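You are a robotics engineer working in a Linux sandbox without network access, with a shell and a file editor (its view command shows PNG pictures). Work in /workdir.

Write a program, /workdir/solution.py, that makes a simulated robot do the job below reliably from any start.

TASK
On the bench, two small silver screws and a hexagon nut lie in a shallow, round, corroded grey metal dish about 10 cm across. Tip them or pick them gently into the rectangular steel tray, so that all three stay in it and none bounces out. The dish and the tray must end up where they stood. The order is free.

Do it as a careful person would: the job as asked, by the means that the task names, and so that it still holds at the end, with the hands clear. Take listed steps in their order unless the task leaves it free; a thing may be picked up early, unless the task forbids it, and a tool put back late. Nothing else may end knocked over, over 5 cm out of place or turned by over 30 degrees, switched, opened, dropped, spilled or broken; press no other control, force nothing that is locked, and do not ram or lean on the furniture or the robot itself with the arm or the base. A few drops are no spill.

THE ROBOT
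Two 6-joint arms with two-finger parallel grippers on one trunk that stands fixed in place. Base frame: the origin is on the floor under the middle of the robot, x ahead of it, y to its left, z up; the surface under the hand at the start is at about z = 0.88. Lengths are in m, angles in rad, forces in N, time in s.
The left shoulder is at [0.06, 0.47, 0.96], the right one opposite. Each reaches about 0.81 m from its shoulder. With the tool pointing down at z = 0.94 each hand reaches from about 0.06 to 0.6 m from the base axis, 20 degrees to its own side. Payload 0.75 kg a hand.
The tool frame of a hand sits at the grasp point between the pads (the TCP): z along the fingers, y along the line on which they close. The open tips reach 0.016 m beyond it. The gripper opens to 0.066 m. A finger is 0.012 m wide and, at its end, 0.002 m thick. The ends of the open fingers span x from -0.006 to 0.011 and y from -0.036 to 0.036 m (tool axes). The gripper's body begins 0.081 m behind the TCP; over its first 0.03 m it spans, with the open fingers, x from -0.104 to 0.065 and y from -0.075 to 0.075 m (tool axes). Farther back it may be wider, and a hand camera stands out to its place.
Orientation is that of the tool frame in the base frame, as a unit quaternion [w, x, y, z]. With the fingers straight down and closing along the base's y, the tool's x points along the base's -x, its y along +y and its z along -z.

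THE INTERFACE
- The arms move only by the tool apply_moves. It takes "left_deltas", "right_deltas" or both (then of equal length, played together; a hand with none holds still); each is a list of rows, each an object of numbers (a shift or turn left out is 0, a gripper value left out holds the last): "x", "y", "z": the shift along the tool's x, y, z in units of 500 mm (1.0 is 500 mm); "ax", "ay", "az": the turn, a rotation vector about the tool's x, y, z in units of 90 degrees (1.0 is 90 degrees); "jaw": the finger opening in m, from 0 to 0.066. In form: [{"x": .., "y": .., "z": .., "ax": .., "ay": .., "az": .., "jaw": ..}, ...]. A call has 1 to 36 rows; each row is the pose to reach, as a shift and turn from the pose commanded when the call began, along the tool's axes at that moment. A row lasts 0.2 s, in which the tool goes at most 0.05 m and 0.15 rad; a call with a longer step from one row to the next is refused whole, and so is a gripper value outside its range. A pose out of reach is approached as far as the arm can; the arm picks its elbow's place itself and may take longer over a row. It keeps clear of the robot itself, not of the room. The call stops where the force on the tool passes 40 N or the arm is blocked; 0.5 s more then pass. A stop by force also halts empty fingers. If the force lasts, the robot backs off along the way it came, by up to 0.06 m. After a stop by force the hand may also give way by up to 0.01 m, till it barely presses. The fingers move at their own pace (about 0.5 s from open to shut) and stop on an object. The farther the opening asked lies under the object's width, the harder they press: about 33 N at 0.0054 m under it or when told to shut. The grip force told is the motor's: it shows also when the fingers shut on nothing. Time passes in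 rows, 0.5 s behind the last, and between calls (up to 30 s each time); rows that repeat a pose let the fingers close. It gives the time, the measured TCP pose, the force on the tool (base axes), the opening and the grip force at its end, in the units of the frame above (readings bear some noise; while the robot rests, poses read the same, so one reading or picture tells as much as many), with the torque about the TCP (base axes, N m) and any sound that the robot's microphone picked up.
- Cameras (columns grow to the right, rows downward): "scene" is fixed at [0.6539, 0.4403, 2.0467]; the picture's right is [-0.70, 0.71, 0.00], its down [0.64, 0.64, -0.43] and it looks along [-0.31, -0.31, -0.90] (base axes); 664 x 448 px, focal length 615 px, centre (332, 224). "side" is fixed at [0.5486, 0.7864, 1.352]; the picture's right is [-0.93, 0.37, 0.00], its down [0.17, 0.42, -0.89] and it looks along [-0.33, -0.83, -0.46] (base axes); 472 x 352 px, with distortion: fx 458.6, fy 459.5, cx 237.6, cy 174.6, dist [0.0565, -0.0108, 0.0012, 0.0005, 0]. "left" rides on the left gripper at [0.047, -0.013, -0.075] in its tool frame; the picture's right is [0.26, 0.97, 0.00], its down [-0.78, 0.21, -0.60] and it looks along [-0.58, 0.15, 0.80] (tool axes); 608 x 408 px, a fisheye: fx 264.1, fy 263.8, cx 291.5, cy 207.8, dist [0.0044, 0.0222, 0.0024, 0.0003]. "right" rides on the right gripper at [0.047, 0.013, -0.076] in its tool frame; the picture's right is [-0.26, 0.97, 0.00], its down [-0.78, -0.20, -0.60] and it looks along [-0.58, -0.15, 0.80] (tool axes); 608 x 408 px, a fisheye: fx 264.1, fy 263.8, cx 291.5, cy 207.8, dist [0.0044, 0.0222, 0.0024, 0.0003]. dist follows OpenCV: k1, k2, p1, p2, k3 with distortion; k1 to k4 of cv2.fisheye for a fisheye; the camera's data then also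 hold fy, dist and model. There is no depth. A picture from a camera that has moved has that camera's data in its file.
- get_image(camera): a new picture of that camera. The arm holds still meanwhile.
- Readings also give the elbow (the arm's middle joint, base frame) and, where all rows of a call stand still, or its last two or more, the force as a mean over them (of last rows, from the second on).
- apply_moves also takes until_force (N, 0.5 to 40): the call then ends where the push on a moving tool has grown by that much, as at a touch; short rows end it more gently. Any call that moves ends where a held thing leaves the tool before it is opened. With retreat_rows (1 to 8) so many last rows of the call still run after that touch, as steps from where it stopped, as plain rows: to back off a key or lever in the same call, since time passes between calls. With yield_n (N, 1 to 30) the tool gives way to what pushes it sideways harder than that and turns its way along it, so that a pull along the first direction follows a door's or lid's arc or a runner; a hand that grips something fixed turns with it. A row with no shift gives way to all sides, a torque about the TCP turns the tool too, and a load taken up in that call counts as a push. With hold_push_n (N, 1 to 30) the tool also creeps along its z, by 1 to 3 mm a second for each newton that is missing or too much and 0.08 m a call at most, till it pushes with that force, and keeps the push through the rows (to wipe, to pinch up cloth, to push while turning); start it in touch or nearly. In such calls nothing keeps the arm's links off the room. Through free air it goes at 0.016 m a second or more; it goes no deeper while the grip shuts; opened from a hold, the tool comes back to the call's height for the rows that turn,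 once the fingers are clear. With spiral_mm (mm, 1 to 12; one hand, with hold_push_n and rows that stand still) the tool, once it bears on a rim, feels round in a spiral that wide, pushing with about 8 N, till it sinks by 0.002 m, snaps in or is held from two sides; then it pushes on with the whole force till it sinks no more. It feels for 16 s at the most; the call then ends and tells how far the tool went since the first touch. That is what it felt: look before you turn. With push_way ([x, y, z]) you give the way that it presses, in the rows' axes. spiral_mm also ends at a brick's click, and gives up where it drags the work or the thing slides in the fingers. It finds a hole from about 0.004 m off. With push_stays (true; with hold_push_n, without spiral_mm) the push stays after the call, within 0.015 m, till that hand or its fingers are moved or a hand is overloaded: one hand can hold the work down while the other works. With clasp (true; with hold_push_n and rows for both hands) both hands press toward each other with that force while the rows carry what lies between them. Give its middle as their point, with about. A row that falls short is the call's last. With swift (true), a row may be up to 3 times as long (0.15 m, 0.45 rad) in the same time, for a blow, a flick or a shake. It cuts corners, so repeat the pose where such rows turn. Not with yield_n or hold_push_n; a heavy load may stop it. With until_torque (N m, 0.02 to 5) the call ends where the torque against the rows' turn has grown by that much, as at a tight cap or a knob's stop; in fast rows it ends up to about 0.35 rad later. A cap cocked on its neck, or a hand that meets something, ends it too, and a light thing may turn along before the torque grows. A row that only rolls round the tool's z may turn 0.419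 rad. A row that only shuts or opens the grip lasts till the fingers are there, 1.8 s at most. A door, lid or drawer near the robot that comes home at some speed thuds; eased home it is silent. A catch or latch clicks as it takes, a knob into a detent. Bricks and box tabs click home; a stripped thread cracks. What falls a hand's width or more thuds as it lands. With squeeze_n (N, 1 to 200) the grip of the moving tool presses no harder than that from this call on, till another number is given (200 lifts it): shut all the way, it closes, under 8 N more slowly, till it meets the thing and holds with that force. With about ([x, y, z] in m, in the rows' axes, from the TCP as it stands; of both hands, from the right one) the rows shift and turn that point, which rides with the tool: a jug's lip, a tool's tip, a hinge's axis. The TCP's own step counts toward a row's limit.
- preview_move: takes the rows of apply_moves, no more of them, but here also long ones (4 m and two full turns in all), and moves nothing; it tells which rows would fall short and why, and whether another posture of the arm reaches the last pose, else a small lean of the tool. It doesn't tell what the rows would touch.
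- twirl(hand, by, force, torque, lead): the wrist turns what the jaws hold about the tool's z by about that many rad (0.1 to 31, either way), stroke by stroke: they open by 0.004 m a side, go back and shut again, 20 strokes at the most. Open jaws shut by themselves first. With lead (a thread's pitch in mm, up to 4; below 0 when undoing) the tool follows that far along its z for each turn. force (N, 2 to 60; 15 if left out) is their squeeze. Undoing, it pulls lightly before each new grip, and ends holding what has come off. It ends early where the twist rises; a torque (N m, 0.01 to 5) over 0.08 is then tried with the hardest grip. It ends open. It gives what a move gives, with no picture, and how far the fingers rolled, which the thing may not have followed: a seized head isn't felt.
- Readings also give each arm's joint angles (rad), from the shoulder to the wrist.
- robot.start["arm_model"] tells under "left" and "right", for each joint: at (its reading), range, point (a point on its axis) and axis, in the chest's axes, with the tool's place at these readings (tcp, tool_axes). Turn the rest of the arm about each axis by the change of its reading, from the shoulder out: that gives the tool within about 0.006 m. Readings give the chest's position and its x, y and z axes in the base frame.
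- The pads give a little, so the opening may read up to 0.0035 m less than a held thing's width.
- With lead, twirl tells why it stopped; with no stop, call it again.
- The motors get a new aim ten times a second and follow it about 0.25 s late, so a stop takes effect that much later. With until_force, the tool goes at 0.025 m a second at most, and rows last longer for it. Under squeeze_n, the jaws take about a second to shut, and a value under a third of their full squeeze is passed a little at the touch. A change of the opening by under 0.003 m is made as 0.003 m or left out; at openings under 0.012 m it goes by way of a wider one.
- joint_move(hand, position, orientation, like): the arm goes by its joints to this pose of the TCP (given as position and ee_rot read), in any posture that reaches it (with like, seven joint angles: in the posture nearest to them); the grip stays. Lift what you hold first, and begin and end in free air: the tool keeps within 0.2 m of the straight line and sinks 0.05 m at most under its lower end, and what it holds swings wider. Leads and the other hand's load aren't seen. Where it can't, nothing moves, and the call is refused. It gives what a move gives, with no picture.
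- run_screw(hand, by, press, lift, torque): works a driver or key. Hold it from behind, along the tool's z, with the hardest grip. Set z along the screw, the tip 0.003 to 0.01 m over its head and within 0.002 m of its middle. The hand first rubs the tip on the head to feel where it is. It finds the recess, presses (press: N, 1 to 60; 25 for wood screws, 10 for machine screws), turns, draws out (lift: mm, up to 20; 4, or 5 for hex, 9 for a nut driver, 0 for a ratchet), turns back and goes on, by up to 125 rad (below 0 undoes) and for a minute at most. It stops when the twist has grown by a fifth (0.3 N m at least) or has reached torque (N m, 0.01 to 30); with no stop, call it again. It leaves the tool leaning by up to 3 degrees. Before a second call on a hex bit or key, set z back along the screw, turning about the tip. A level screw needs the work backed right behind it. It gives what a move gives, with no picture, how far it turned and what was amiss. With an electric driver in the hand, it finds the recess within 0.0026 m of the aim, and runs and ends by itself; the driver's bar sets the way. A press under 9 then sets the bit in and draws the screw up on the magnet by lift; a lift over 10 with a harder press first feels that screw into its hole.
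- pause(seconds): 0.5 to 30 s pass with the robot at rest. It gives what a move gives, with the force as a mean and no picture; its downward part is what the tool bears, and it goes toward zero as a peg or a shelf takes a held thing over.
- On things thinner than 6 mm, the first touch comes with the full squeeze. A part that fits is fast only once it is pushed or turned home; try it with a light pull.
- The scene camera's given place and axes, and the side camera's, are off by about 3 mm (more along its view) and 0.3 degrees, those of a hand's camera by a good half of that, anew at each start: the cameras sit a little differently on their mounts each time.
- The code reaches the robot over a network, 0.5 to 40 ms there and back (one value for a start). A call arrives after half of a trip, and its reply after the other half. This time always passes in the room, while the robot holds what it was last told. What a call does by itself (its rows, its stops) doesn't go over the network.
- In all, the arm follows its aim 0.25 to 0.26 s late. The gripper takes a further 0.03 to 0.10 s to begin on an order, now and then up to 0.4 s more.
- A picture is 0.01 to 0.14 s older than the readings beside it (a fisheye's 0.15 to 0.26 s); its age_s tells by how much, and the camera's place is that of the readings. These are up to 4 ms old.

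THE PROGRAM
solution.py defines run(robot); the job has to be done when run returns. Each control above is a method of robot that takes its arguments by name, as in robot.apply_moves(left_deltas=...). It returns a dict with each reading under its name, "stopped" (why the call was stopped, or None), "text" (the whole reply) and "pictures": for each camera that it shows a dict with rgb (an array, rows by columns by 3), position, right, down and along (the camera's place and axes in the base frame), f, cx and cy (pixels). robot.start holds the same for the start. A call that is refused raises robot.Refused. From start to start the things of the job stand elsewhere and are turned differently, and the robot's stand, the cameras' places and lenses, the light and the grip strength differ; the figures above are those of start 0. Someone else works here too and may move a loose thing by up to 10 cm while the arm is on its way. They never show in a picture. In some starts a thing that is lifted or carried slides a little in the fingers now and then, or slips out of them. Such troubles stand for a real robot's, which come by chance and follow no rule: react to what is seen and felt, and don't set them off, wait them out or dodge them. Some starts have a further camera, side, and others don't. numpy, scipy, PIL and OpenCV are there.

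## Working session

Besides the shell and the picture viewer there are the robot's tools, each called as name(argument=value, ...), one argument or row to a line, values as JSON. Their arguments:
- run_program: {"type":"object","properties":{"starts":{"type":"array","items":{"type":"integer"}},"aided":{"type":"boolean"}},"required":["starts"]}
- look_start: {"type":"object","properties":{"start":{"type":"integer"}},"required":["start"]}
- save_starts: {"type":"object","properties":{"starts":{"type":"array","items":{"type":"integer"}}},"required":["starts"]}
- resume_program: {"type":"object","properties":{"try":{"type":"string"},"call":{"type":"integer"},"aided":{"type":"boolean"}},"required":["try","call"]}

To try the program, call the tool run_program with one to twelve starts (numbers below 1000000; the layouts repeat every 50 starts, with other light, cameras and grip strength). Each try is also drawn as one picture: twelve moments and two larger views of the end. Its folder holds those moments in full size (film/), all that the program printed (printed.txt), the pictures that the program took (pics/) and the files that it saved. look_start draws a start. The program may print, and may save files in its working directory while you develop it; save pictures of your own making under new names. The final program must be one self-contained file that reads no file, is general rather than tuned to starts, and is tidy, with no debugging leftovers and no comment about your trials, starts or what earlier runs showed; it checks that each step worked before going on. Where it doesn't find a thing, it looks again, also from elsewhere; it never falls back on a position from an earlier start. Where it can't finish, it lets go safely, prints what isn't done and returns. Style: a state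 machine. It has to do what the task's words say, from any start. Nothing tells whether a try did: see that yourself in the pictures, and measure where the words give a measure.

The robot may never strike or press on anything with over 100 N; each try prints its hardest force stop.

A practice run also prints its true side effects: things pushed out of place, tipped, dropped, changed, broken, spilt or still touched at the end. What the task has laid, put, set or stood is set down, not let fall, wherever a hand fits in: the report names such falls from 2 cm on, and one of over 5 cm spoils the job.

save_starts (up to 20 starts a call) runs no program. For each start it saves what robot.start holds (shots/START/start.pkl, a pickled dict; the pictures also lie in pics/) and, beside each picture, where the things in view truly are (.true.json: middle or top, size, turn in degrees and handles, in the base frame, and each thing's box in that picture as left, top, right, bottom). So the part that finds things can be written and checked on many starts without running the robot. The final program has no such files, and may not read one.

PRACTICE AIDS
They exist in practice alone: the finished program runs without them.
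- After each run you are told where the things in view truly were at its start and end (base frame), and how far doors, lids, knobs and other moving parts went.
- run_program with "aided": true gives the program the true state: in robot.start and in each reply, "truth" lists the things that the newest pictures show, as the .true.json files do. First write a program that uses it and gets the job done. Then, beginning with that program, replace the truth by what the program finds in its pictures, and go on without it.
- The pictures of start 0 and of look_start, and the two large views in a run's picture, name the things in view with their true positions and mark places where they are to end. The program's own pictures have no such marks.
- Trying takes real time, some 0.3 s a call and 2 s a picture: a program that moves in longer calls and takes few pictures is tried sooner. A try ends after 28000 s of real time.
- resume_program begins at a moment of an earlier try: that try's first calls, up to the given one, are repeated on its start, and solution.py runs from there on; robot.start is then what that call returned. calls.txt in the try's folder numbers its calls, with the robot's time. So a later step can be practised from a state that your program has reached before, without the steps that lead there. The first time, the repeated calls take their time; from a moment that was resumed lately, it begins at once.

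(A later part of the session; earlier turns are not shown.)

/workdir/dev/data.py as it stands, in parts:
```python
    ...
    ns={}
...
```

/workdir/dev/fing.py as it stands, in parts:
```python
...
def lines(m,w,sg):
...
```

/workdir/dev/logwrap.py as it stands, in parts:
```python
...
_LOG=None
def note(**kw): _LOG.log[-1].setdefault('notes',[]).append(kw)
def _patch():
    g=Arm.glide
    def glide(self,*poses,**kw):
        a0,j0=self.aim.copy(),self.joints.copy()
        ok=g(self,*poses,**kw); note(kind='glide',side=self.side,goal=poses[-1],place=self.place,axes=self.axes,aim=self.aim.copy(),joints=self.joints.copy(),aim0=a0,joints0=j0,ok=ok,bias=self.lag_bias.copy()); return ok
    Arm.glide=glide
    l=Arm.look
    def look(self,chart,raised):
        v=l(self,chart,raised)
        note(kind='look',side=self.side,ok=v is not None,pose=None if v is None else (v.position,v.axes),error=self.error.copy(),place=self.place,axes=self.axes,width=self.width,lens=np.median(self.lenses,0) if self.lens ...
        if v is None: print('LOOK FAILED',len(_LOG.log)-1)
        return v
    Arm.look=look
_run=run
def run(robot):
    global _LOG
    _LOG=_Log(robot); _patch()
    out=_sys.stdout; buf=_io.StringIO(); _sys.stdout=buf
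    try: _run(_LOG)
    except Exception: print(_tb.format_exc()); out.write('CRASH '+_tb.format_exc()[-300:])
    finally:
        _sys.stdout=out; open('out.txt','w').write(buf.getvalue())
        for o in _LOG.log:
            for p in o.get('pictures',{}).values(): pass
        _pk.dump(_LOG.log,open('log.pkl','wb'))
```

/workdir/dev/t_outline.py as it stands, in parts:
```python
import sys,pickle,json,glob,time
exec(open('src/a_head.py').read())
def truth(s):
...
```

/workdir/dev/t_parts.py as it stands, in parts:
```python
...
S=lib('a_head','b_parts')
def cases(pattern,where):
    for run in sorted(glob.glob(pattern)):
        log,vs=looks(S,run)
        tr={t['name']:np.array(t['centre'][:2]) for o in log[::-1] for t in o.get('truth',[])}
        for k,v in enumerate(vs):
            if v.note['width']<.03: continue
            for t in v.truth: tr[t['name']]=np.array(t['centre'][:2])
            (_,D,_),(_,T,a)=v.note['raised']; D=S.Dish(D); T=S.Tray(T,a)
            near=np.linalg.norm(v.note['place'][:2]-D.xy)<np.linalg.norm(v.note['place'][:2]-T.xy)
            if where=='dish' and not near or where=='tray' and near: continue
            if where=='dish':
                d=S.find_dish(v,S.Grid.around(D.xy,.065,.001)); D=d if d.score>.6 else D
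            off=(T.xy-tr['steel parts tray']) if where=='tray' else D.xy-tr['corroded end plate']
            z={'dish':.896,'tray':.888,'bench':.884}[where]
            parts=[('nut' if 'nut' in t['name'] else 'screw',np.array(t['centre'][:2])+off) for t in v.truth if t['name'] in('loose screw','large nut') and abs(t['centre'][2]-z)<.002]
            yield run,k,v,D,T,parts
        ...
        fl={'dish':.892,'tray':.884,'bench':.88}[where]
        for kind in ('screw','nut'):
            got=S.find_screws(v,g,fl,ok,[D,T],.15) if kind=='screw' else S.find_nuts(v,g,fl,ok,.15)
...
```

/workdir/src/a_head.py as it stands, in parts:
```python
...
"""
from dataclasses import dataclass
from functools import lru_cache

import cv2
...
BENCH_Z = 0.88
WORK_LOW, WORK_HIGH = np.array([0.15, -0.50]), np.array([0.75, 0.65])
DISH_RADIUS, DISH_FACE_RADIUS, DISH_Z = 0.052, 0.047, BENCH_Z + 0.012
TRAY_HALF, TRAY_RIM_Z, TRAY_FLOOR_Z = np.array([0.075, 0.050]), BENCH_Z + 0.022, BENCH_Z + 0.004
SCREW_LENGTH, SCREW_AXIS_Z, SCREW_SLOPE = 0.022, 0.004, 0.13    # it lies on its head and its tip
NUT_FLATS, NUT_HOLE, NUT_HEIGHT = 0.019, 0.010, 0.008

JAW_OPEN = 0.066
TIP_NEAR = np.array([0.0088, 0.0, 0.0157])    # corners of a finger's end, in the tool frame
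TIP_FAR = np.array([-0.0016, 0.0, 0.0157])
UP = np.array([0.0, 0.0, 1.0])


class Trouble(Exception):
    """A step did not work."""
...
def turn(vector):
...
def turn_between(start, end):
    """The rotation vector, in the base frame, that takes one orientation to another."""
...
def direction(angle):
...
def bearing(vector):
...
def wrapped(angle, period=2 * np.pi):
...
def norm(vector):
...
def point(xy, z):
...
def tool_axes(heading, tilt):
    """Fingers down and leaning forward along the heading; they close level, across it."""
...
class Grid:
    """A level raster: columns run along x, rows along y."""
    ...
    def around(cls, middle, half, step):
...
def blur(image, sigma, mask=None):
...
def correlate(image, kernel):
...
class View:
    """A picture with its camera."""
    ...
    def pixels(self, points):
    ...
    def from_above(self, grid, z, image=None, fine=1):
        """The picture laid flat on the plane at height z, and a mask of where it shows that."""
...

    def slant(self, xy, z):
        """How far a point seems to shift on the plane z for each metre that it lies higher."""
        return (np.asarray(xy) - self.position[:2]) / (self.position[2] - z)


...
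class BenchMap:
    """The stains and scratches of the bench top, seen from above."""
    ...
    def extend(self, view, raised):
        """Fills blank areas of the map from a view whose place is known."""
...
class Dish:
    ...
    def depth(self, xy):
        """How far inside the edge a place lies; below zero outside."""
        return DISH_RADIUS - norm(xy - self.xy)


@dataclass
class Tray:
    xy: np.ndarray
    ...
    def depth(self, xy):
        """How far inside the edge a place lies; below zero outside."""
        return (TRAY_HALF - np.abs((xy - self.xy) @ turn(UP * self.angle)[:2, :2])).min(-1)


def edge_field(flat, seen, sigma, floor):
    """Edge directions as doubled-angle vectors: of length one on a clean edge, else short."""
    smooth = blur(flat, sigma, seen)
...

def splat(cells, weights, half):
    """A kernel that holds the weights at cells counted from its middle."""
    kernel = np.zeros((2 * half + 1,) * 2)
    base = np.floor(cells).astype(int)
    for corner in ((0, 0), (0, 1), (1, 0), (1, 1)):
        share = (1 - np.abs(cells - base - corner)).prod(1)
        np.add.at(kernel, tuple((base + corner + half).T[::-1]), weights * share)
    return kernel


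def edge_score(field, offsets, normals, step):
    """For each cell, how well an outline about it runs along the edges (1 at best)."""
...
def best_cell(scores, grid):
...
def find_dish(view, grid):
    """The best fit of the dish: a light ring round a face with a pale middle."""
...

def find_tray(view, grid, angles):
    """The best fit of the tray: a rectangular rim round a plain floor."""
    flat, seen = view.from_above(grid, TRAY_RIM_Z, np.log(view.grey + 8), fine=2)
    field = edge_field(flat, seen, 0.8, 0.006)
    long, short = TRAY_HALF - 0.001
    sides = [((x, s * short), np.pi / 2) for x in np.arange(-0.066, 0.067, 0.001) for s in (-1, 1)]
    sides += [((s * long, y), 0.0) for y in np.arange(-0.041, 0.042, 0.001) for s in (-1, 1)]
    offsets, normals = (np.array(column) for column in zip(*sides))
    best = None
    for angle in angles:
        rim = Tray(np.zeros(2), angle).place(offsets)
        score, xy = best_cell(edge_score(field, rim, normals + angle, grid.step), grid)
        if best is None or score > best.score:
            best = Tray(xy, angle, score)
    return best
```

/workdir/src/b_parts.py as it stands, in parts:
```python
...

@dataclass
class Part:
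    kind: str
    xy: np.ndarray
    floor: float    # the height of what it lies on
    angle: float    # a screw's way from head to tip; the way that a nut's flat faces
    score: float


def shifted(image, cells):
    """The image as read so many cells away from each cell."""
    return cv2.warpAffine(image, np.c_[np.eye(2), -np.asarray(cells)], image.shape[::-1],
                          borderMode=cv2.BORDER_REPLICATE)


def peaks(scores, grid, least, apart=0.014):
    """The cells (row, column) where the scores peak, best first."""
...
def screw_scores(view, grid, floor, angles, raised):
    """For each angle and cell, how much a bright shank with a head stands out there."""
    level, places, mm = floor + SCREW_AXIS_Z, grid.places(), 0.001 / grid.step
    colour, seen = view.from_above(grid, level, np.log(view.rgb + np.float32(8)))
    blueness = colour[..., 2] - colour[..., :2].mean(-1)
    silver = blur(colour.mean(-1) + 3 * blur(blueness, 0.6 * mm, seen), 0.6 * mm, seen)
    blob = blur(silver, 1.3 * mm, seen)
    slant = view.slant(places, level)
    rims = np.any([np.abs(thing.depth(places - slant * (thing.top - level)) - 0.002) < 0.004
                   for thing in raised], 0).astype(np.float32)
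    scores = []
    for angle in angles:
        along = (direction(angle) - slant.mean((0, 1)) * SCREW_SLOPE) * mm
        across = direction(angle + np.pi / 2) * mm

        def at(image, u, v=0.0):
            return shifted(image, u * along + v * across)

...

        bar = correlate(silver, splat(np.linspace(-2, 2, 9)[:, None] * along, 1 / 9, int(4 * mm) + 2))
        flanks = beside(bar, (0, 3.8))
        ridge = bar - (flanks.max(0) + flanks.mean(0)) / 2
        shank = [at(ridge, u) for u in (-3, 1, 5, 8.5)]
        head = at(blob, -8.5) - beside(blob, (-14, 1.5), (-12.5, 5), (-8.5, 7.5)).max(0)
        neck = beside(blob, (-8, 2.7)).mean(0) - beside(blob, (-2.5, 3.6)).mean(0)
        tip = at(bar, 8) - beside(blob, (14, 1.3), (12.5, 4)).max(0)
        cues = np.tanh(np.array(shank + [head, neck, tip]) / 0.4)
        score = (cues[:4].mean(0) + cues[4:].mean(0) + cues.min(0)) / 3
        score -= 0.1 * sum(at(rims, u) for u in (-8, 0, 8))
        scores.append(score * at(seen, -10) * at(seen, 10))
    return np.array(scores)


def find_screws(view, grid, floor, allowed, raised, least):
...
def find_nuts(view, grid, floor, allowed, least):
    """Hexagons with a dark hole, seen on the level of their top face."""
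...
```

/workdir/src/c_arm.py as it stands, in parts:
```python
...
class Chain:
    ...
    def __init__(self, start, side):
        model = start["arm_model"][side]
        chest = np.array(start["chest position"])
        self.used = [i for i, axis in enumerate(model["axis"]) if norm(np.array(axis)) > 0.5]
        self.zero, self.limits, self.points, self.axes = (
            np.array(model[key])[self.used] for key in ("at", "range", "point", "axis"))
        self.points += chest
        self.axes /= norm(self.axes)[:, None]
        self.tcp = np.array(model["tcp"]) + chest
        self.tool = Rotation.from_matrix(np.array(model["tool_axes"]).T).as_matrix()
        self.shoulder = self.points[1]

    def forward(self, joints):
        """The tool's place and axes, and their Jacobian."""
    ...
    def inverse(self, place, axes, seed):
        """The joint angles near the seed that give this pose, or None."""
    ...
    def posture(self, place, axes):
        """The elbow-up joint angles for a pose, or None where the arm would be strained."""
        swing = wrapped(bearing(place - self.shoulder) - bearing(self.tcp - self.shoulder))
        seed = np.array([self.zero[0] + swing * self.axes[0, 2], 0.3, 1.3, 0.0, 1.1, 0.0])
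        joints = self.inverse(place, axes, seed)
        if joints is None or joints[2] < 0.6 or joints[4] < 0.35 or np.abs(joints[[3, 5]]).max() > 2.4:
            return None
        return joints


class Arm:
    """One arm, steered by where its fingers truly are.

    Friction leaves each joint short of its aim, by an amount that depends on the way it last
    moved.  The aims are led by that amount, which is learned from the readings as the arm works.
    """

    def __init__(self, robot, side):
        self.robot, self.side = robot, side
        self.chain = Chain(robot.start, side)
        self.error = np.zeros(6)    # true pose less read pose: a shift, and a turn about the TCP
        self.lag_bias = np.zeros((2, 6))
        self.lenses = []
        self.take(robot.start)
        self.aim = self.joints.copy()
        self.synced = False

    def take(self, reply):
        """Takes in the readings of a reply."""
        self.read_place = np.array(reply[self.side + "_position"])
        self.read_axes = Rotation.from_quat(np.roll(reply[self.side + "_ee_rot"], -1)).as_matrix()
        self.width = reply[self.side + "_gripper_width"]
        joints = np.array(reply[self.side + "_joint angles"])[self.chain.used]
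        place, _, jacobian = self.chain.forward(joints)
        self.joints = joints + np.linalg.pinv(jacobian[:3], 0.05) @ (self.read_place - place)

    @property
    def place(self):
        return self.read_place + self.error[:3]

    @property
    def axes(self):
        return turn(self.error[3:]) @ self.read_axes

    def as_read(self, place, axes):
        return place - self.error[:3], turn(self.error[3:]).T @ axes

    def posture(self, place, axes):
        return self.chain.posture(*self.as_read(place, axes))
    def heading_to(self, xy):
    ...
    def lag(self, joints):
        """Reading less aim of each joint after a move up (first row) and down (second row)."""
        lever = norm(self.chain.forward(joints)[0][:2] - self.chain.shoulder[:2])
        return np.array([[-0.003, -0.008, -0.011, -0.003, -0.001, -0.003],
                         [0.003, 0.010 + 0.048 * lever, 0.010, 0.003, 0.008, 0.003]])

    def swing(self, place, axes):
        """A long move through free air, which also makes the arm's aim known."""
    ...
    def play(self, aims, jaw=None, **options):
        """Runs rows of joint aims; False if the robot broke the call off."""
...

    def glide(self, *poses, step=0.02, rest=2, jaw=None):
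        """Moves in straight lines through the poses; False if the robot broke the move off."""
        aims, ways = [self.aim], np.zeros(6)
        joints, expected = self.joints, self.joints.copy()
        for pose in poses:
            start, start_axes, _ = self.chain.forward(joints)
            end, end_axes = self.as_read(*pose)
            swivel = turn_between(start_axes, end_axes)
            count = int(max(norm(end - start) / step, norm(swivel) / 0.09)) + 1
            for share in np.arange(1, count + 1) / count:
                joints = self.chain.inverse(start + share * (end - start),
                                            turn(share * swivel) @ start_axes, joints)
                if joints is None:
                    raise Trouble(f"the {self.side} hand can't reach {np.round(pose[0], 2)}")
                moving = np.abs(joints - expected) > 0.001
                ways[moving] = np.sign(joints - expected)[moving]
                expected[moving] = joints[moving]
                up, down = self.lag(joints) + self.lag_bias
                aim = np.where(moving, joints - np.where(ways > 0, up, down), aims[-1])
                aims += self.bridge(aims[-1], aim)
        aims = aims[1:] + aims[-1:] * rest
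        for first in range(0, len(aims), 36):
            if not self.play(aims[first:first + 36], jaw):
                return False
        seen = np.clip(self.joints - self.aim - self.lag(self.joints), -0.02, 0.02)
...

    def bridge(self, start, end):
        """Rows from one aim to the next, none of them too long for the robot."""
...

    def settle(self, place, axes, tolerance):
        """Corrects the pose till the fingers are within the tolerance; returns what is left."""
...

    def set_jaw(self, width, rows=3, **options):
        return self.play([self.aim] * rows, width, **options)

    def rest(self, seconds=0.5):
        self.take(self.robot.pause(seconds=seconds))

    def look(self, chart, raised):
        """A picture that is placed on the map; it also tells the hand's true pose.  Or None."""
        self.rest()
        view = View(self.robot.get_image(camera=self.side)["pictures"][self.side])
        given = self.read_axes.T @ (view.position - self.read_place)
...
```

```bash
cd /workdir && python - <<'EOF'
s=open('src/a_head.py').read()
s=s.replace("from functools import lru_cache\n","")
s=s.replace('''        return DISH_RADIUS - norm(xy - self.xy)
''','''        return DISH_RADIUS - norm(xy - self.xy)

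    def gap(self, xy):
        return -self.depth(xy)
''')
s=s.replace('''[:2, :2])).min(-1)
''','''[:2, :2])).min(-1)

    def gap(self, xy):
        return np.abs(self.depth(xy) - 0.002) - 0.002
''')
s=s.replace('''def splat(cells''','''def line_field(flat, seen, sigma, floor):
    """The same for thin light lines."""
    gy, gx = np.gradient(blur(flat, sigma, seen))
    (gxy, gxx), gyy = np.gradient(gx), np.gradient(gy, axis=0)
    a, b = gyy - gxx, -2 * gxy
    seen = cv2.erode(seen, np.ones((5, 5), np.uint8)) * (gxx + gyy < 0)
    energy = np.sqrt(blur(a * a + b * b, 1.5 * sigma) + floor ** 2)
    return np.clip(a / energy, -1.5, 1.5) * seen, np.clip(b / energy, -1.5, 1.5) * seen


def splat(cells''')
a=s.index("def find_tray")
s=s[:a]+'''def find_tray(view, grid, angles, share=0.8, middles=1.0):
    """The best fit of the tray's rim, of which at least that share should be in sight."""
    flat, seen = view.from_above(grid, TRAY_RIM_Z, np.log(view.grey + 8), fine=2)
    field = (0.4 * np.array(edge_field(flat, seen, 0.8, 0.006))
             + 0.6 * np.array(line_field(flat, seen, 0.8, 0.01)))
    seen = cv2.erode(seen, np.ones((3, 3), np.uint8))
    long, short = TRAY_HALF - 0.001
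    sides = [((x, s * short), np.pi / 2) for x in np.arange(-0.066, 0.067, 0.001) for s in (-1, 1)]
    sides += [((s * long, y), 0.0) for y in np.arange(-0.041, 0.042, 0.001) for s in (-1, 1)]
    offsets, normals = (np.array(column) for column in zip(*sides))
    fits = []
    for angle in angles:
        rim = Tray(np.zeros(2), angle).place(offsets)
        shown = correlate(seen, splat(rim / grid.step, 1 / len(rim), int(0.09 / grid.step) + 2))
        scores = edge_score(field, rim, normals + angle, grid.step) / np.maximum(shown, share)
        score, xy = best_cell(scores * middles, grid)
        fits.append(Tray(xy, angle, score))
    return max(fits, key=lambda tray: tray.score)
'''
open('src/a_head.py','w').write(s)

s=open('src/b_parts.py').read()
s=s.replace('''    score: float

''','''    score: float

    @property
    def top(self):
        return self.floor + 0.010

    def gap(self, xy):
        return norm(xy - self.xy) - PART_RADIUS

''',1)
s=s.replace('''    blueness = colour[..., 2] - colour[..., :2].mean(-1)
    silver = blur(colour.mean(-1) + 3 * blur(blueness, 0.6 * mm, seen), 0.6 * mm, seen)
    blob = blur(silver, 1.3 * mm, seen)
''','''    blueness = colour[..., 2] - colour[..., :2].mean(-1)
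    silver = colour.mean(-1) + 3 * blur(blueness, 0.6 * mm, seen)
    silver = blur(np.where(seen > 0, silver, blur(silver, 4 * mm, seen)), 0.6 * mm)
    blob = blur(silver, 1.3 * mm)
''')
s=s.replace("[head, neck, tip]) / 0.4)","[head, neck, tip]) / CONTRAST[floor])")
s=s.replace('''

@dataclass
class Part''','''

CONTRAST = {DISH_Z: 0.4, BENCH_Z: 0.25, TRAY_FLOOR_Z: 0.15}    # of a screw against each floor


@dataclass
class Part''')
s+='''

def floor_at(xy, dish, tray):
    return np.where(dish.depth(xy) > 0, DISH_Z, np.where(tray.depth(xy) > 0, TRAY_FLOOR_Z, BENCH_Z))


def merged(parts):
    """The parts, best first, without those that lie on top of a better one."""
    kept = []
    for part in sorted(parts, key=lambda part: (part.kind == "nut", part.score), reverse=True):
        if all(norm(part.xy - other.xy) > (0.013 if other.kind == "nut" else 0.008) for other in kept):
            kept.append(part)
    return kept


def find_parts(view, middle, radius, floor, dish, tray, least):
    """The screws and nuts that lie on this floor within the radius."""
    grid = Grid.around(middle, radius + 0.016, 0.0007)
    places = grid.places()
    allowed = (floor_at(places, dish, tray) == floor) & (norm(places - middle) < radius) & (tray.gap(places) > 0.002)
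    return merged(find_nuts(view, grid, floor, allowed, NUT_SURE)
                  + find_screws(view, grid, floor, allowed, (dish, tray), least))
'''
open('src/b_parts.py','w').write(s)
s=open('src/a_head.py').read()
s=s.replace("SCREW_LENGTH, SCREW_AXIS_Z, SCREW_SLOPE = 0.022, 0.004, 0.13    # it lies on its head and its tip","SCREW_AXIS_Z, SCREW_SLOPE = 0.004, 0.13    # a screw lies on its head and its tip")
s=s.replace("0.019, 0.010, 0.008\n","0.019, 0.010, 0.008\nPART_RADIUS = 0.011\n\nDISH_SURE, TRAY_SURE, NUT_SURE, SCREW_SURE, SCREW_LIKELY = 0.62, 0.72, 0.52, 0.5, 0.36    # of fits\n")
open('src/a_head.py','w').write(s)

s=open('src/c_arm.py').read()
s=s.replace('''        self.shoulder = self.points[1]
''','''        self.shoulder, elbow, wrist = self.points[[1, 2, 4]]
        self.wrist = self.tool.T @ (wrist - self.tcp)
        self.length = norm(elbow - self.shoulder) + norm(wrist - elbow)
''')
s=s.replace('''would be strained."""
''','''would be strained."""
        if norm(place + axes @ self.wrist - self.shoulder) > self.length:
            return None
''')
s=s.replace('''    moved.  The aims are led by that amount, which is learned from the readings as the arm works.
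''','''    moved.  The aims are led by that amount.
''')
s=s.replace("        self.lag_bias = np.zeros((2, 6))\n","")
s=s.replace('''        return np.array([[-0.003, -0.008, -0.011, -0.003, -0.001, -0.003],
                         [0.003, 0.010 + 0.048 * lever, 0.010, 0.003, 0.008, 0.003]])''','''        return np.array([[-0.002, 0.041 * lever - 0.017, -0.001, -0.002, -0.003, -0.002],
                         [0.003, 0.089 * lever - 0.005, 0.014, 0.002, 0.005, 0.002]])''')
a=s.index("    def glide"); b=s.index("    def bridge")
s=s[:a]+'''    def glide(self, *poses, step=0.02, jaw=None):
        """Moves in straight lines through the poses; False if the robot broke the move off."""
        aims, joints, expected = [self.aim], self.joints, self.joints.copy()
        for pose in poses:
            start, start_axes, _ = self.chain.forward(joints)
            end, end_axes = self.as_read(*pose)
            swivel = turn_between(start_axes, end_axes)
            count = int(max(norm(end - start) / step, norm(swivel) / 0.09)) + 1
            for share in np.arange(1, count + 1) / count:
                joints = self.chain.inverse(start + share * (end - start),
                                            turn(share * swivel) @ start_axes, joints)
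                if joints is None:
                    raise Trouble(f"the {self.side} hand can't reach {np.round(pose[0], 2)}")
                moving = np.abs(joints - expected) > 0.001
                aim = joints - np.where(joints > expected, *self.lag(joints))
                aims += self.bridge(aims[-1], np.where(moving, aim, aims[-1]))
                expected[moving] = joints[moving]
        aims = aims[1:] + aims[-1:] * 2
        return all(self.play(aims[first:first + 36], jaw) for first in range(0, len(aims), 36))

'''+s[b:]
a=s.index("    def settle"); b=s.index("    def set_jaw")
s=s[:a]+'''    def rise(self, height):
        """Lifts the fingertips to that height, drawing back toward the shoulder if it must."""
        lift = UP * max(height - self.tip[2], 0.0)
        inward = -point(direction(self.heading_to(self.place)), 0.0)
        for back in (0.0, 0.02, 0.04, 0.07):
            if self.posture(self.place + lift + back * inward, self.axes) is not None:
                break
        first = lift * min(1.0, 0.025 / (lift[2] + 1e-6))
        return self.glide((self.place + first, self.axes), (self.place + lift + back * inward, self.axes))

'''+s[b:]
s=s.replace('''    def as_read(''','''    @property
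    def tip(self):
        return self.place + self.axes @ TIP_NEAR

    def as_read(''')
s=s.replace('''    def rest(self, seconds=0.5):
        self.take(self.robot.pause(seconds=seconds))

''','')
s=s.replace("        self.rest()\n","        self.take(self.robot.pause(seconds=0.5))\n")
open('src/c_arm.py','w').write(s)
EOF
cat > src/d_job.py <<'EOF'


# ---------------------------------------------------------------- poses

@dataclass
class Pinch:
    """A pose with the fingertips on the floor, on either side of a part."""
    arm: Arm
    place: np.ndarray
    axes: np.ndarray
    tilt: float
    opening: float
    floor: float
    cost: float

    def above(self, height):
        return self.place + UP * height, self.axes


def view_pose(arm, xy, z, distance, swivel):
    """The steepest pose in which the hand's camera looks at a point from that far, or None."""
    heading = arm.heading_to(xy) + swivel
    for tilt in np.radians(np.arange(5, 43, 2.5)):
        axes, slope = tool_axes(heading, tilt), tilt + 0.19
        camera = point(xy - distance * np.sin(slope) * direction(heading), z + distance * np.cos(slope))
        if arm.posture(camera - axes @ LENS_PLACE, axes) is not None:
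            return camera - axes @ LENS_PLACE, axes
    return None


def hand_points(opening):
    """Points on the fingers and on the lower edge of the gripper's body, in the tool frame."""
    fingers = [corner + [spread * back, sign * (opening / 2 + out * (0.002 + 0.57 * back)), -back]
               for corner, spread in ((TIP_NEAR, 0.16), (TIP_FAR, -0.14)) for sign in (-1, 1)
               for out in (0, 0.5, 1) for back in np.arange(0, 0.04, 0.004)]
    return np.array(fingers + [[0.065, y, -0.081] for y in np.linspace(-0.075, 0.075, 31)])


def plan_pinch(arm, xy, floor, heading, opening, obstacles, wanted_tilt):
    """The pose at this heading whose tilt is nearest to the wanted one, or None."""
    aside = abs(wrapped(heading - arm.heading_to(xy)))
    if aside > 1.2:
        return None
    for tilt in sorted(TILTS, key=lambda tilt: abs(tilt - wanted_tilt)):
        axes = tool_axes(heading, tilt)
        ahead = 0.00125 * (1 / np.tan(max(tilt, 0.35)) - np.tan(tilt + 0.35))    # of the pad's middle
        place = point(xy - ahead * direction(heading), floor) - axes @ TIP_NEAR
        if all(arm.posture(place + UP * height, axes) is not None for height in (0.045, 0.0)):
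            points = np.vstack([place + hand_points(opening) @ axes.T, point(xy, floor)])
            room = min(np.maximum(thing.gap(points[:, :2]), points[:, 2] - thing.top).min()
                       for thing in obstacles if thing.top > floor)
            cost = 0.5 * aside + abs(tilt - wanted_tilt) + 150 * max(0.006 - room, 0.0)
            return Pinch(arm, place, axes, tilt, opening, floor, cost)
    return None


def cheapest(options):
    """The best of pairs of a pinch and a further cost, or None."""
    pinches = [replace(pinch, cost=pinch.cost + cost) for pinch, cost in options if pinch]
    return min(pinches, key=lambda pinch: pinch.cost, default=None)


def plan_grasp(arm, part, obstacles):
    """Takes a nut by two flats, and a screw by its two ends or across its head."""
    if part.kind == "nut":
        ways = [(part.xy, np.radians(30 + skew) + flat, 0.034, abs(skew) / 100)
                for flat in np.arange(6) * np.pi / 3 for skew in (-15, 0, 15, 30)]
    else:
        head = part.xy - 0.008 * direction(part.angle)
        ways = [(part.xy, side, 0.034, 0.0) for side in (-np.pi / 2, np.pi / 2)]
        ways += [(head, end + np.radians(skew), 0.024, abs(skew) / 50)
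                 for end in (0, np.pi) for skew in (-30, -15, 0, 15, 30)]
    return cheapest((plan_pinch(arm, xy, part.floor, part.angle + heading, opening, obstacles, TILT), cost)
                    for xy, heading, opening, cost in ways)


def plan_release(arm, spots, floor, obstacles, tilt):
    """The best of the spots to set a part down at; they come in the order of preference."""
    options = []
    for rank, xy in enumerate(spots):
        crowding = sum(100 * max(0.02 - thing.gap(xy), 0.0) for thing in obstacles if thing.top > floor)
        options += [(plan_pinch(arm, xy, floor, arm.heading_to(xy) + swivel, 0.034, obstacles, tilt),
                     0.08 * rank + crowding) for swivel in (-0.6, -0.3, 0.0, 0.3, 0.6)]
    return cheapest(options)


# ---------------------------------------------------------------- the job

class Job:
    """A state machine: each state is a method that does one step and returns the next state."""

    def __init__(self, robot):
        self.robot = robot
        self.arms = [Arm(robot, "left"), Arm(robot, "right")]
        self.arm = None          # the arm over the bench; the other one is parked
        self.chart = self.dish = self.tray = None
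        self.in_tray, self.outside = [], []    # the parts last seen in the tray, and elsewhere
        self.delivered = 0
        self.grasp = self.release = self.part = None
        self.holding = False
        self.last_held = None    # where a part last left the fingers outside the tray
        self.unsearched = None
        self.duds = []           # places at which a seeming part could not be taken
        self.tray_doubted = None
        self.troubles = 0

    def run(self):
        state = self.survey
        for _ in range(MAX_STEPS):
            try:
                state = state()
            except (Trouble, self.robot.Refused) as trouble:
                print(f"{state.__name__}: {trouble}")
                self.troubles += 1
                self.let_go()
                state = self.survey if self.troubles < MAX_TROUBLES else None
            if state is None:
                break
        self.finish()

    # ------------------------------------------------------------ states

    def survey(self):
        """With both arms out of the way, maps the bench and finds the dish and the tray."""
        self.park()
        self.dish = self.tray = None
        for camera in ("scene", "side"):
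            if camera in self.robot.start["pictures"] and not (self.dish and self.tray):
                view = View(self.robot.get_image(camera=camera)["pictures"][camera])
                self.recognise(view, Grid(WORK_LOW, WORK_HIGH, 0.0015))
                if camera == "scene":
                    self.chart = BenchMap(view, self.raised)
        for xy in LOOKOUTS:
            if not (self.dish and self.tray):
                self.recognise(self.look_at(xy, BENCH_Z, 0.3), Grid.around(xy, 0.25, 0.0015))
        if not (self.dish and self.tray):
            raise Trouble(f"the {'tray' if self.dish else 'dish'} isn't to be seen")
        return self.check_tray

    def check_tray(self):
        """Looks where the tray stands and what lies in it."""
        self.in_tray, seen = [], False
        for swivel in (0.0, 0.6, -0.6):
            view = self.look_at(self.tray.xy, TRAY_FLOOR_Z, 0.22, swivel)
            tray = find_tray(view, Grid.around(self.tray.xy, 0.2, 0.0015), TRAY_ANGLES)
            if tray.score > TRAY_SURE:
                moved = norm(tray.xy - self.tray.xy) > 0.02
                self.tray, self.in_tray, seen = tray, [] if moved else self.in_tray, True
                self.in_tray = merged(self.in_tray + self.parts(view, tray.xy, 0.085, TRAY_FLOOR_Z, SCREW_SURE))
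                if len(self.in_tray) >= min(self.delivered, 3) and not moved:
                    break
        if not seen:
            raise Trouble("the tray isn't where it was")
        return self.check_dish

    def check_dish(self):
        """Looks where the dish stands and picks the next part on it."""
        self.outside, seen = [], False
        for swivel, least in ((0.0, SCREW_SURE), (-0.5, SCREW_SURE), (0.5, SCREW_LIKELY)):
            view = self.look_at(self.dish.xy, DISH_Z, 0.19, swivel)
            dish = find_dish(view, Grid.around(self.dish.xy, 0.17, 0.001))
            if dish.score > DISH_SURE:
                self.dish, seen = dish, True
                self.outside = self.parts(view, dish.xy, DISH_RADIUS, DISH_Z, least)
                if self.choose():
                    return self.approach
                if not self.missing():
                    return None
        if not seen:
            raise Trouble("the dish isn't where it was")
        self.unsearched = self.surroundings()
        return self.search_bench

    def search_bench(self):
        """Looks over the next patch of the bench for a part that isn't in the dish or the tray."""
        if not len(self.unsearched):
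            raise Trouble("a part is missing, and not to be seen on the bench")
        centre = self.dish.xy if self.last_held is None else self.last_held
        nearest = self.unsearched[norm(self.unsearched - centre).argmin()]
        aim = np.array([min(nearest[0], self.far_edge), nearest[1]])
        view = self.look_at(aim, BENCH_Z, 0.21)
        shown = view.shows(self.unsearched, BENCH_Z) & (norm(self.unsearched - aim) < 0.09)
        self.unsearched = self.unsearched[~shown & (norm(self.unsearched - nearest) > 0.03)]
        found = self.parts(view, aim, 0.11, BENCH_Z, SCREW_LIKELY)
        if found:
            # What lies on the bench keeps its place when seen from elsewhere; taller things don't.
            view = self.look_at(aim - [0.0, np.copysign(0.05, aim[1] - found[0].xy[1])], BENCH_Z, 0.21)
            self.outside = [part for part in self.parts(view, aim, 0.11, BENCH_Z, SCREW_LIKELY)
                            if any(other.kind == part.kind and norm(other.xy - part.xy) < 0.004
                                   and other.score + part.score > 2 * SCREW_SURE - 0.1 for other in found)]
            if self.choose():
                return self.approach
        return self.search_bench

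    def approach(self):
        """Brings the open fingers over the part and looks at it from there."""
        arm, part = self.grasp.arm, self.part
        if arm is not self.arm:
            self.look_at(part.xy, part.floor, 0.19, arms=[arm])
        self.move(arm.glide(self.grasp.above(0.045), self.grasp.above(0.028), jaw=self.grasp.opening))
        view = arm.look(self.chart, self.raised)
        found = view and [other for other in self.parts(view, part.xy, 0.012, part.floor, SCREW_LIKELY)
                          if other.kind == part.kind]
        grasp = found and plan_grasp(arm, found[0], self.obstacles(part))
        if not grasp:
            self.duds.append(part.xy)
            return self.check_dish
        if grasp.opening != self.grasp.opening or norm(turn_between(grasp.axes, self.grasp.axes)) > 0.3:
            self.move(arm.glide(grasp.above(0.028), jaw=grasp.opening))
            arm.look(self.chart, self.raised)
        self.part, self.grasp = found[0], grasp
        return self.pick

    def pick(self):
        """Sets the fingertips on the floor, closes them on the part and lifts it a little."""
        arm, grasp = self.arm, self.grasp
        self.last_held = self.part.xy
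        self.lower(grasp, -0.001, 0.0022)
        arm.set_jaw(0.0, rows=6, squeeze_n=SQUEEZE)
        self.holding = MIN_HELD < arm.width < MAX_HELD
        if not self.holding:
            self.duds.append(self.part.xy)
            arm.set_jaw(grasp.opening)
            return self.check_dish
        arm.glide(grasp.above(CARRY_Z - grasp.floor), step=0.01)
        return self.carry if self.still_holding() else self.check_tray

    def carry(self):
        """Carries the part low over the bench, and makes sure that the tray is under it."""
        arm, release = self.arm, self.release
        arm.glide(release.above(CARRY_Z - release.floor))
        view = self.still_holding() and arm.look(self.chart, self.raised)
        if not self.still_holding():
            return self.check_tray
        if release.floor == TRAY_FLOOR_Z and not self.tray_under_hand(view):
            self.release = self.grasp
            return self.carry
        return self.set_down

    def set_down(self):
        """Lowers the part to the floor and lets it go."""
        arm, release = self.arm, self.release
        self.lower(release, 0.001 + PART_RADIUS * abs(release.tilt - self.grasp.tilt), 0.006)
        if release.floor == TRAY_FLOOR_Z:
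            self.delivered += 1
        else:
            self.last_held = arm.tip[:2]
        self.open_and_leave()
        return self.survey if release is self.grasp else self.check_tray

    def finish(self):
        """Clears the hands away and tells what is left undone."""
        self.let_go()
        try:
            self.park()
        except (Trouble, self.robot.Refused) as trouble:
            print(f"Not done: the hands aren't parked ({trouble}).")
        if self.missing():
            print(f"Not done: not seen in the tray: {', '.join(self.missing())}.")
        else:
            print("Done: both screws and the nut lie in the tray.")

    # ------------------------------------------------------------ seeing

    @property
    def raised(self):
        return [thing for thing in (self.dish, self.tray) if thing]

    @property
    def far_edge(self):
        """Tall things may stand behind the dish and the tray; the hand looks from no farther out."""
        return max(self.dish.xy[0], self.tray.xy[0]) + 0.03

    def recognise(self, view, grid):
        if not self.dish:
            dish = find_dish(view, grid)
            self.dish = dish if dish.score > DISH_SURE else None
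        if not self.tray:
            tray = find_tray(view, grid, TRAY_ANGLES)
            self.tray = tray if tray.score > TRAY_SURE else None

    def parts(self, view, middle, radius, floor, least):
        return find_parts(view, middle, radius, floor, self.dish, self.tray, least)

    def missing(self):
        kinds = [part.kind for part in self.in_tray]
        return ["screw"] * (2 - kinds.count("screw")) + ["nut"] * (1 - kinds.count("nut"))

    def surroundings(self):
        """Places on the bench round the dish and the tray, to which a part may have strayed."""
        outline = np.vstack([self.dish.outline(), self.tray.outline()])
        low, high = outline.min(0) - 0.12, outline.max(0) + 0.12
        places = Grid(np.maximum(low, WORK_LOW + 0.08), [self.far_edge + 0.06, high[1]], 0.015).places()
        return places[floor_at(places, self.dish, self.tray) == BENCH_Z]

    def look_at(self, xy, z, distance, swivel=0.0, arms=None):
        """A placed picture of a point, taken with the open hand from above."""
        for shift in (0.0, 0.3, -0.3):
            for arm in arms or sorted(self.arms, key=lambda arm: arm is not (self.arm or self.arms[0])):
                pose = view_pose(arm, xy, z, distance, swivel + shift)
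                if pose:
                    self.bring(arm, pose)
                    view = arm.look(self.chart, self.raised)
                    if view:
                        self.chart.extend(view, self.raised)
                        return view
                    break
        raise Trouble(f"no usable picture of {np.round(xy, 2)}")

    def tray_under_hand(self, view):
        """Whether the rim runs where it did.  If it was doubted there before, it is trusted."""
        if self.tray_doubted is not None and norm(self.tray_doubted - self.tray.xy) < 0.01:
            self.tray_doubted = None
            return True
        grid = Grid.around(self.tray.xy, 0.105, 0.0015)
        near = norm(grid.places() - self.tray.xy) < 0.006
        angles = self.tray.angle + np.radians([-3, 0, 3])
        if view and find_tray(view, grid, angles, 0.25, near).score > 0.6:
            return True
        self.tray_doubted = self.tray.xy
        return False

    # ------------------------------------------------------------ planning

    def obstacles(self, part):
        return self.raised + [other for other in self.in_tray + self.outside if other is not part]

    def choose(self):
        """Chooses a part, an arm and a spot: in the tray, or else where the other arm takes over."""
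        for part in self.outside:
            if sum(norm(dud - part.xy) < 0.008 for dud in self.duds) >= (4 if part.score > 0.6 else 2):
                continue
            obstacles = self.obstacles(part)
            grasps = [grasp for arm in self.arms if (grasp := plan_grasp(arm, part, obstacles))]
            plans = [(grasp, plan_release(grasp.arm, self.tray.place(TRAY_SPOTS), TRAY_FLOOR_Z,
                                          obstacles, min(grasp.tilt, 0.6))) for grasp in grasps]
            if not any(release for _, release in plans):
                plans = [(grasp, plan_release(grasp.arm, self.relay_spots(part), BENCH_Z,
                                              obstacles, min(grasp.tilt, 0.6))) for grasp in grasps]
            plans = [(grasp, release) for grasp, release in plans if release]
            if plans:
                self.part = part
                self.grasp, self.release = min(plans, key=lambda plan: plan[0].cost + plan[1].cost
                                               + (plan[0].arm is not self.arm))
                return True
        return False

    def relay_spots(self, part):
        """Free places between the dish and the tray that are easy to reach for both arms."""
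        way = self.tray.xy - self.dish.xy
        spots = [self.dish.xy + share * way + aside * direction(bearing(way) + np.pi / 2)
                 for share in np.linspace(0, 1, 21) for aside in (-0.03, 0.0, 0.03, 0.05)]
        spots = [xy for xy in spots if min(-self.dish.depth(xy), -self.tray.depth(xy), part.gap(xy)) > 0.025]
        return sorted(spots, key=lambda xy: max(norm(xy - arm.chain.shoulder[:2]) for arm in self.arms))[:6]

    # ------------------------------------------------------------ moving

    @staticmethod
    def move(arrived):
        if not arrived:
            raise Trouble("the arm was stopped on its way")

    def bring(self, arm, pose):
        """Brings an open hand to a pose well above the bench."""
        if self.arm not in (None, arm):
            self.park()
        if self.arm and arm.tip[2] < CLEAR_Z - 0.01:
            self.move(arm.rise(CLEAR_Z))
        if not (self.arm and arm.synced):
            self.arm = arm
            arm.swing(*pose)
        self.move(arm.glide(pose, step=0.03, jaw=JAW_OPEN))

    def park(self):
        for arm, outward in zip(self.arms[::-1], (-0.7, 0.7)):
            place = point(arm.chain.shoulder[:2] + 0.27 * direction(outward), BENCH_Z + 0.27)
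            if norm(arm.place - place) > 0.05:
                if arm.tip[2] < CLEAR_Z + 0.03:
                    arm.rise(CLEAR_Z + 0.04)
                arm.swing(place, tool_axes(outward, 0.1))
        self.arm = None

    def lower(self, pinch, height, slack):
        """Brings the fingertips to that height over the floor, and no more than slack aside."""
        arm = pinch.arm
        for _ in range(4):
            arrived = arm.glide(pinch.above(0.009), step=0.008) and arm.glide(pinch.above(height), step=0.004)
            for extra in (0.001, 0.003):
                if arrived and arm.place[2] - pinch.place[2] > height + 0.0022:
                    arrived = arm.glide(pinch.above(height - extra))
            if self.holding and arm.width < MIN_HELD:
                return
            self.move(arrived)
            miss = arm.place - pinch.above(height)[0]
            if miss[2] > 0.006:
                raise Trouble("something lies under the fingers")
            if norm(miss[:2]) < slack:
                return

    def still_holding(self):
        if self.holding and self.arm.width < MIN_HELD:
            print(f"The {self.part.kind} slipped out of the fingers.")
            self.holding, self.last_held = False, self.arm.tip[:2]
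        elif not self.arm.synced:
            raise Trouble("the arm was stopped on its way")
        return self.holding

    def open_and_leave(self):
        self.arm.set_jaw(max(self.arm.width + 0.010, 0.020))
        self.holding = False
        self.arm.rise(CLEAR_Z)

    def let_go(self):
        """After trouble, sets a held part down on whatever lies under it."""
        if not self.holding:
            return
        arm = self.arm
        try:
            self.last_held = arm.tip[:2]
            drop = arm.tip[2] - floor_at(arm.tip[:2], self.dish, self.tray) - 0.003
            arm.glide((arm.place - UP * max(drop, 0.0), arm.axes), step=0.005)
            self.open_and_leave()
        except (Trouble, self.robot.Refused) as trouble:
            print(f"Not done: the {self.part.kind} couldn't be set down ({trouble}).")


def run(robot):
    Job(robot).run()
EOF
python - <<'EOF'
s=open('/workdir/src/a_head.py').read()
s=s.replace("from dataclasses import dataclass","from dataclasses import dataclass, replace")
s=s.replace('''UP = np.array([0.0, 0.0, 1.0])
''','''LENS_PLACE = np.array([0.047, 0.0, -0.076])
UP = np.array([0.0, 0.0, 1.0])

TILT, TILTS = np.radians(30), np.radians(np.arange(9, 49, 3))    # the hand leans away from tall things
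CARRY_Z, CLEAR_Z = BENCH_Z + 0.040, BENCH_Z + 0.060    # of the fingertips, with and without a part
SQUEEZE, MIN_HELD, MAX_HELD = 12, 0.002, 0.026
TRAY_ANGLES = np.radians(np.arange(0, 180, 2.5))
TRAY_SPOTS = [(0.037, 0), (-0.037, 0), (0, 0), (0.018, 0.015), (-0.018, -0.015), (0.018, -0.015), (-0.018, 0.015)]
LOOKOUTS = [np.array([0.42, y]) for y in (0.1, 0.3, -0.1, -0.3)]
MAX_STEPS, MAX_TROUBLES = 160, 6
''')
s=s.replace('''    def slant(self''','''    def shows(self, xy, z):
        """Which of these places on the plane z are in clear sight."""
        where = self.pixels(np.c_[xy, np.full(len(xy), z)])
        return map_coordinates(cv2.erode(self.clear, np.ones((25, 25), np.uint8)), where.T[::-1], order=0) > 0

    def slant(self''')
open('/workdir/src/a_head.py','w').write(s)
s=open('/workdir/dev/logwrap.py').read()
s=s.replace(",bias=self.lag_bias.copy()","")
s=s.replace("    Arm.look=look\n",'''    Arm.look=look
    f=lambda a:' '.join('%.0f'%(1000*x) for x in a)
    def wrap(name):
        m=getattr(Job,name)
        def st(self):
            n=m(self); a=self.arm; t='%d %s -> %s'%(len(_LOG.log)-1,name,n and n.__name__)
            if name=='survey': t+=' dish %s %.2f tray %s %.0f %.2f'%(f(self.dish.xy),self.dish.score,f(self.tray.xy),np.degrees(self.tray.angle),self.tray.score)
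            if name=='check_tray': t+=' %s %.2f '%(f(self.tray.xy),self.tray.score)+' '.join('%s %.2f'%(p.kind,p.score) for p in self.in_tray)
            if name in('check_dish','search_bench'): t+=' '+' '.join('%s(%s) %.2f'%(p.kind,f(p.xy),p.score) for p in self.outside)
            if n and n.__name__ in('approach','pick'): t+=' | %s %s %.2f ang %.0f open %.0f tilt %.0f cost %.2f rel %.3f cost %.2f'%(self.grasp.arm.side,self.part.kind,self.part.score,np.degrees(self.part.angle),1000*self.grasp.opening,np.degrees(self.grasp.tilt),self.grasp.cost,self.release.floor,self.release.cost)
            if name in('pick','carry'): t+=' width %.4f tipz %.4f'%(a.width,a.tip[2])
            print(t); note(kind='state',name=name); return n
        st.__name__=name; setattr(Job,name,st)
    for name in 'survey check_tray check_dish search_bench approach pick carry set_down'.split(): wrap(name)
    lo=Job.lower
    def lower(self,pinch,h,slack):
        n=len(_LOG.log); lo(self,pinch,h,slack); print('   lowered in',len(_LOG.log)-n,'calls',(1000*(pinch.arm.place-pinch.place)).round(1))
    Job.lower=lower
''')
s=s.replace("open('out.txt','w').write(buf.getvalue())","open('out.txt','w').write(buf.getvalue()); out.write(''.join(l+'\\n' for l in buf.getvalue().split('\\n') if l.startswith(('Not done','The ','STOP','LOOK')) or ': ' in l[:16])[:600])")
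open('/workdir/dev/logwrap.py','w').write(s)
EOF
cat > build.sh <<'EOF'
cat src/a_head.py src/b_parts.py src/c_arm.py src/d_job.py "$@" > solution.py
EOF
sh build.sh dev/logwrap.py; python -c "import solution"; (python dev/t_parts.py 'runs/007*' tray) > /tmp/o1 2>&1 & python dev/t_parts.py 'runs/007*' bench > /tmp/o2 2>&1; wait; cat /tmp/o1 /tmp/o2
```

```text
('false nut', 'look') 48 score [0.   0.   0.28 0.41 0.73]
('false screw', 'look') 48 score [0.16 0.2  0.29 0.67 0.94]
('nut', 'look') 36 score [0.   0.68 0.78 0.84 0.85] mean [-1.54  0.26] sd [0.99 0.77]
('screw', 'look') 35 score [0.   0.28 0.8  0.94 0.95] mean [-1.83  0.91] sd [0.87 0.94]
1.4622850169738133
('false nut', 'hover') 36 score [0.   0.   0.25 0.29 0.3 ]
('false nut', 'look') 84 score [0.16 0.19 0.26 0.32 0.35]
('false screw', 'hover') 36 score [0.   0.   0.05 0.44 0.46]
('false screw', 'look') 84 score [0.02 0.03 0.12 0.46 0.49]
1.4472442269325256
```

```bash
cd /workdir && python -c "
import cv2,numpy as np
a=cv2.imread('/tmp/tray.png');b=cv2.imread('/tmp/bench.png')
cv2.imwrite('/tmp/a.png',np.vstack([a[201:402],a[603:],b[201:]]))"
```

```text
(no output)
```

View /tmp/a.png

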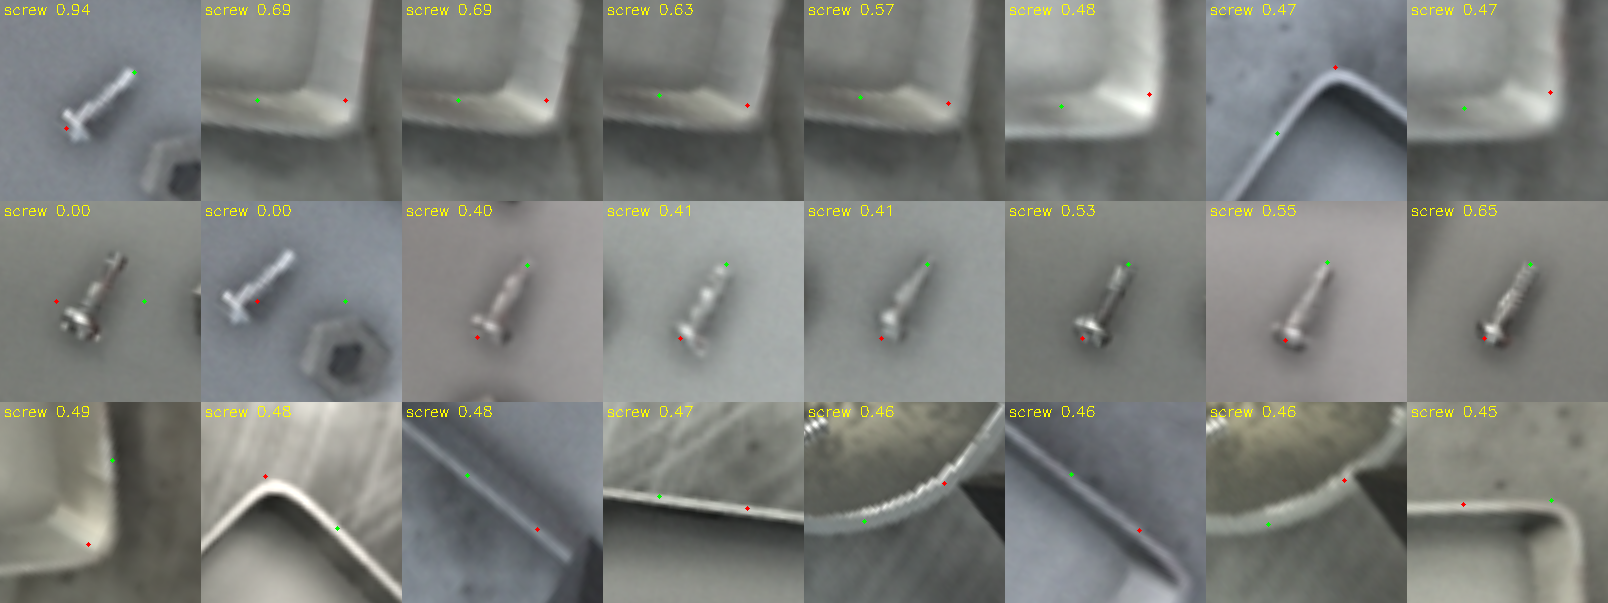

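```bash
cd /workdir && python - <<'EOF'
s=open('src/b_parts.py').read()
s=s.replace('''    blueness = colour[..., 2] - colour[..., :2].mean(-1)
    silver = colour.mean(-1) + 3 * blur(blueness, 0.6 * mm, seen)
''','''    grey, blueness = colour.mean(-1), colour[..., 2] - colour[..., :2].mean(-1)
    sparkle = np.sqrt(blur((blur(grey, 0.4 * mm, seen) - blur(grey, 1.2 * mm, seen)) ** 2, 0.8 * mm, seen))
    silver = grey + 3 * blur(blueness, 0.6 * mm, seen) + SPK * sparkle
''')
s=s.replace('''    rims = np.any([np.abs(thing.depth(places - slant * (thing.top - level)) - 0.002) < 0.004
                   for thing in raised], 0).astype(np.float32)''','''    rims = np.any([np.abs(thing.depth(places - slant * (z - level)) - 0.002) < 0.005
                   for thing in raised for z in (thing.top, (thing.top + floor) / 2, floor)], 0).astype(np.float32)''')
s=s.replace("score -= 0.1 * sum","score -= 0.13 * sum")
s+="import os\nSPK=float(os.environ.get('SPK',3))\n"
open('src/b_parts.py','w').write(s)
s=open('dev/t_parts.py').read()
s=s.replace("""            off=(T.xy""","""            if where=='tray':
                t=S.find_tray(v,S.Grid.around(T.xy,.11,.0015),T.angle+np.radians([-5,-2.5,0,2.5,5])); T=t if t.score>.7 else T
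            off=(T.xy""").replace("for kind in ('screw','nut'):","for kind in sys.argv[3:] or ('screw','nut'):")
open('dev/t_parts.py','w').write(s)
EOF
for k in 2 4; do ( for w in tray dish bench; do echo $k $w; SPK=$k python dev/t_parts.py 'runs/007*' $w screw | grep screw; done > /tmp/o$k 2>&1 ) & done; wait; cat /tmp/o2 /tmp/o4
```

```text
2 tray
('false screw', 'look') 48 score [0.19 0.23 0.38 0.56 0.97]
('screw', 'look') 35 score [0.   0.   0.93 0.99 0.99] mean [ 0.21 -0.06] sd [0.89 0.99]
2 dish
('false screw', 'hover') 36 score [0.27 0.27 0.31 0.36 0.39]
('false screw', 'look') 72 score [0.23 0.26 0.31 0.37 0.43]
('screw', 'hover') 44 score [0.84 0.85 0.9  0.95 0.96] mean [ 1.2  -0.07] sd [1.15 0.84]
('screw', 'look') 120 score [0.6  0.77 0.88 0.94 0.96] mean [ 1.01 -0.43] sd [1.03 0.63]
2 bench
('false screw', 'hover') 36 score [0.   0.   0.05 0.4  0.45]
('false screw', 'look') 84 score [0.   0.01 0.1  0.41 0.5 ]
4 tray
('false screw', 'look') 48 score [0.19 0.22 0.51 0.73 0.99]
('screw', 'look') 35 score [0.   0.   0.97 1.   1.  ] mean [ 0.15 -0.06] sd [0.91 1.03]
4 dish
('false screw', 'hover') 36 score [0.29 0.32 0.35 0.41 0.49]
('false screw', 'look') 72 score [0.29 0.31 0.35 0.42 0.47]
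('screw', 'hover') 44 score [0.9  0.9  0.94 0.98 0.98] mean [ 1.17 -0.06] sd [1.14 0.83]
('screw', 'look') 120 score [0.71 0.83 0.92 0.96 0.98] mean [ 0.98 -0.39] sd [1.01 0.61]
4 bench
('false screw', 'hover') 36 score [0.   0.01 0.07 0.44 0.51]
('false screw', 'look') 84 score [0.01 0.03 0.13 0.49 0.59]
```

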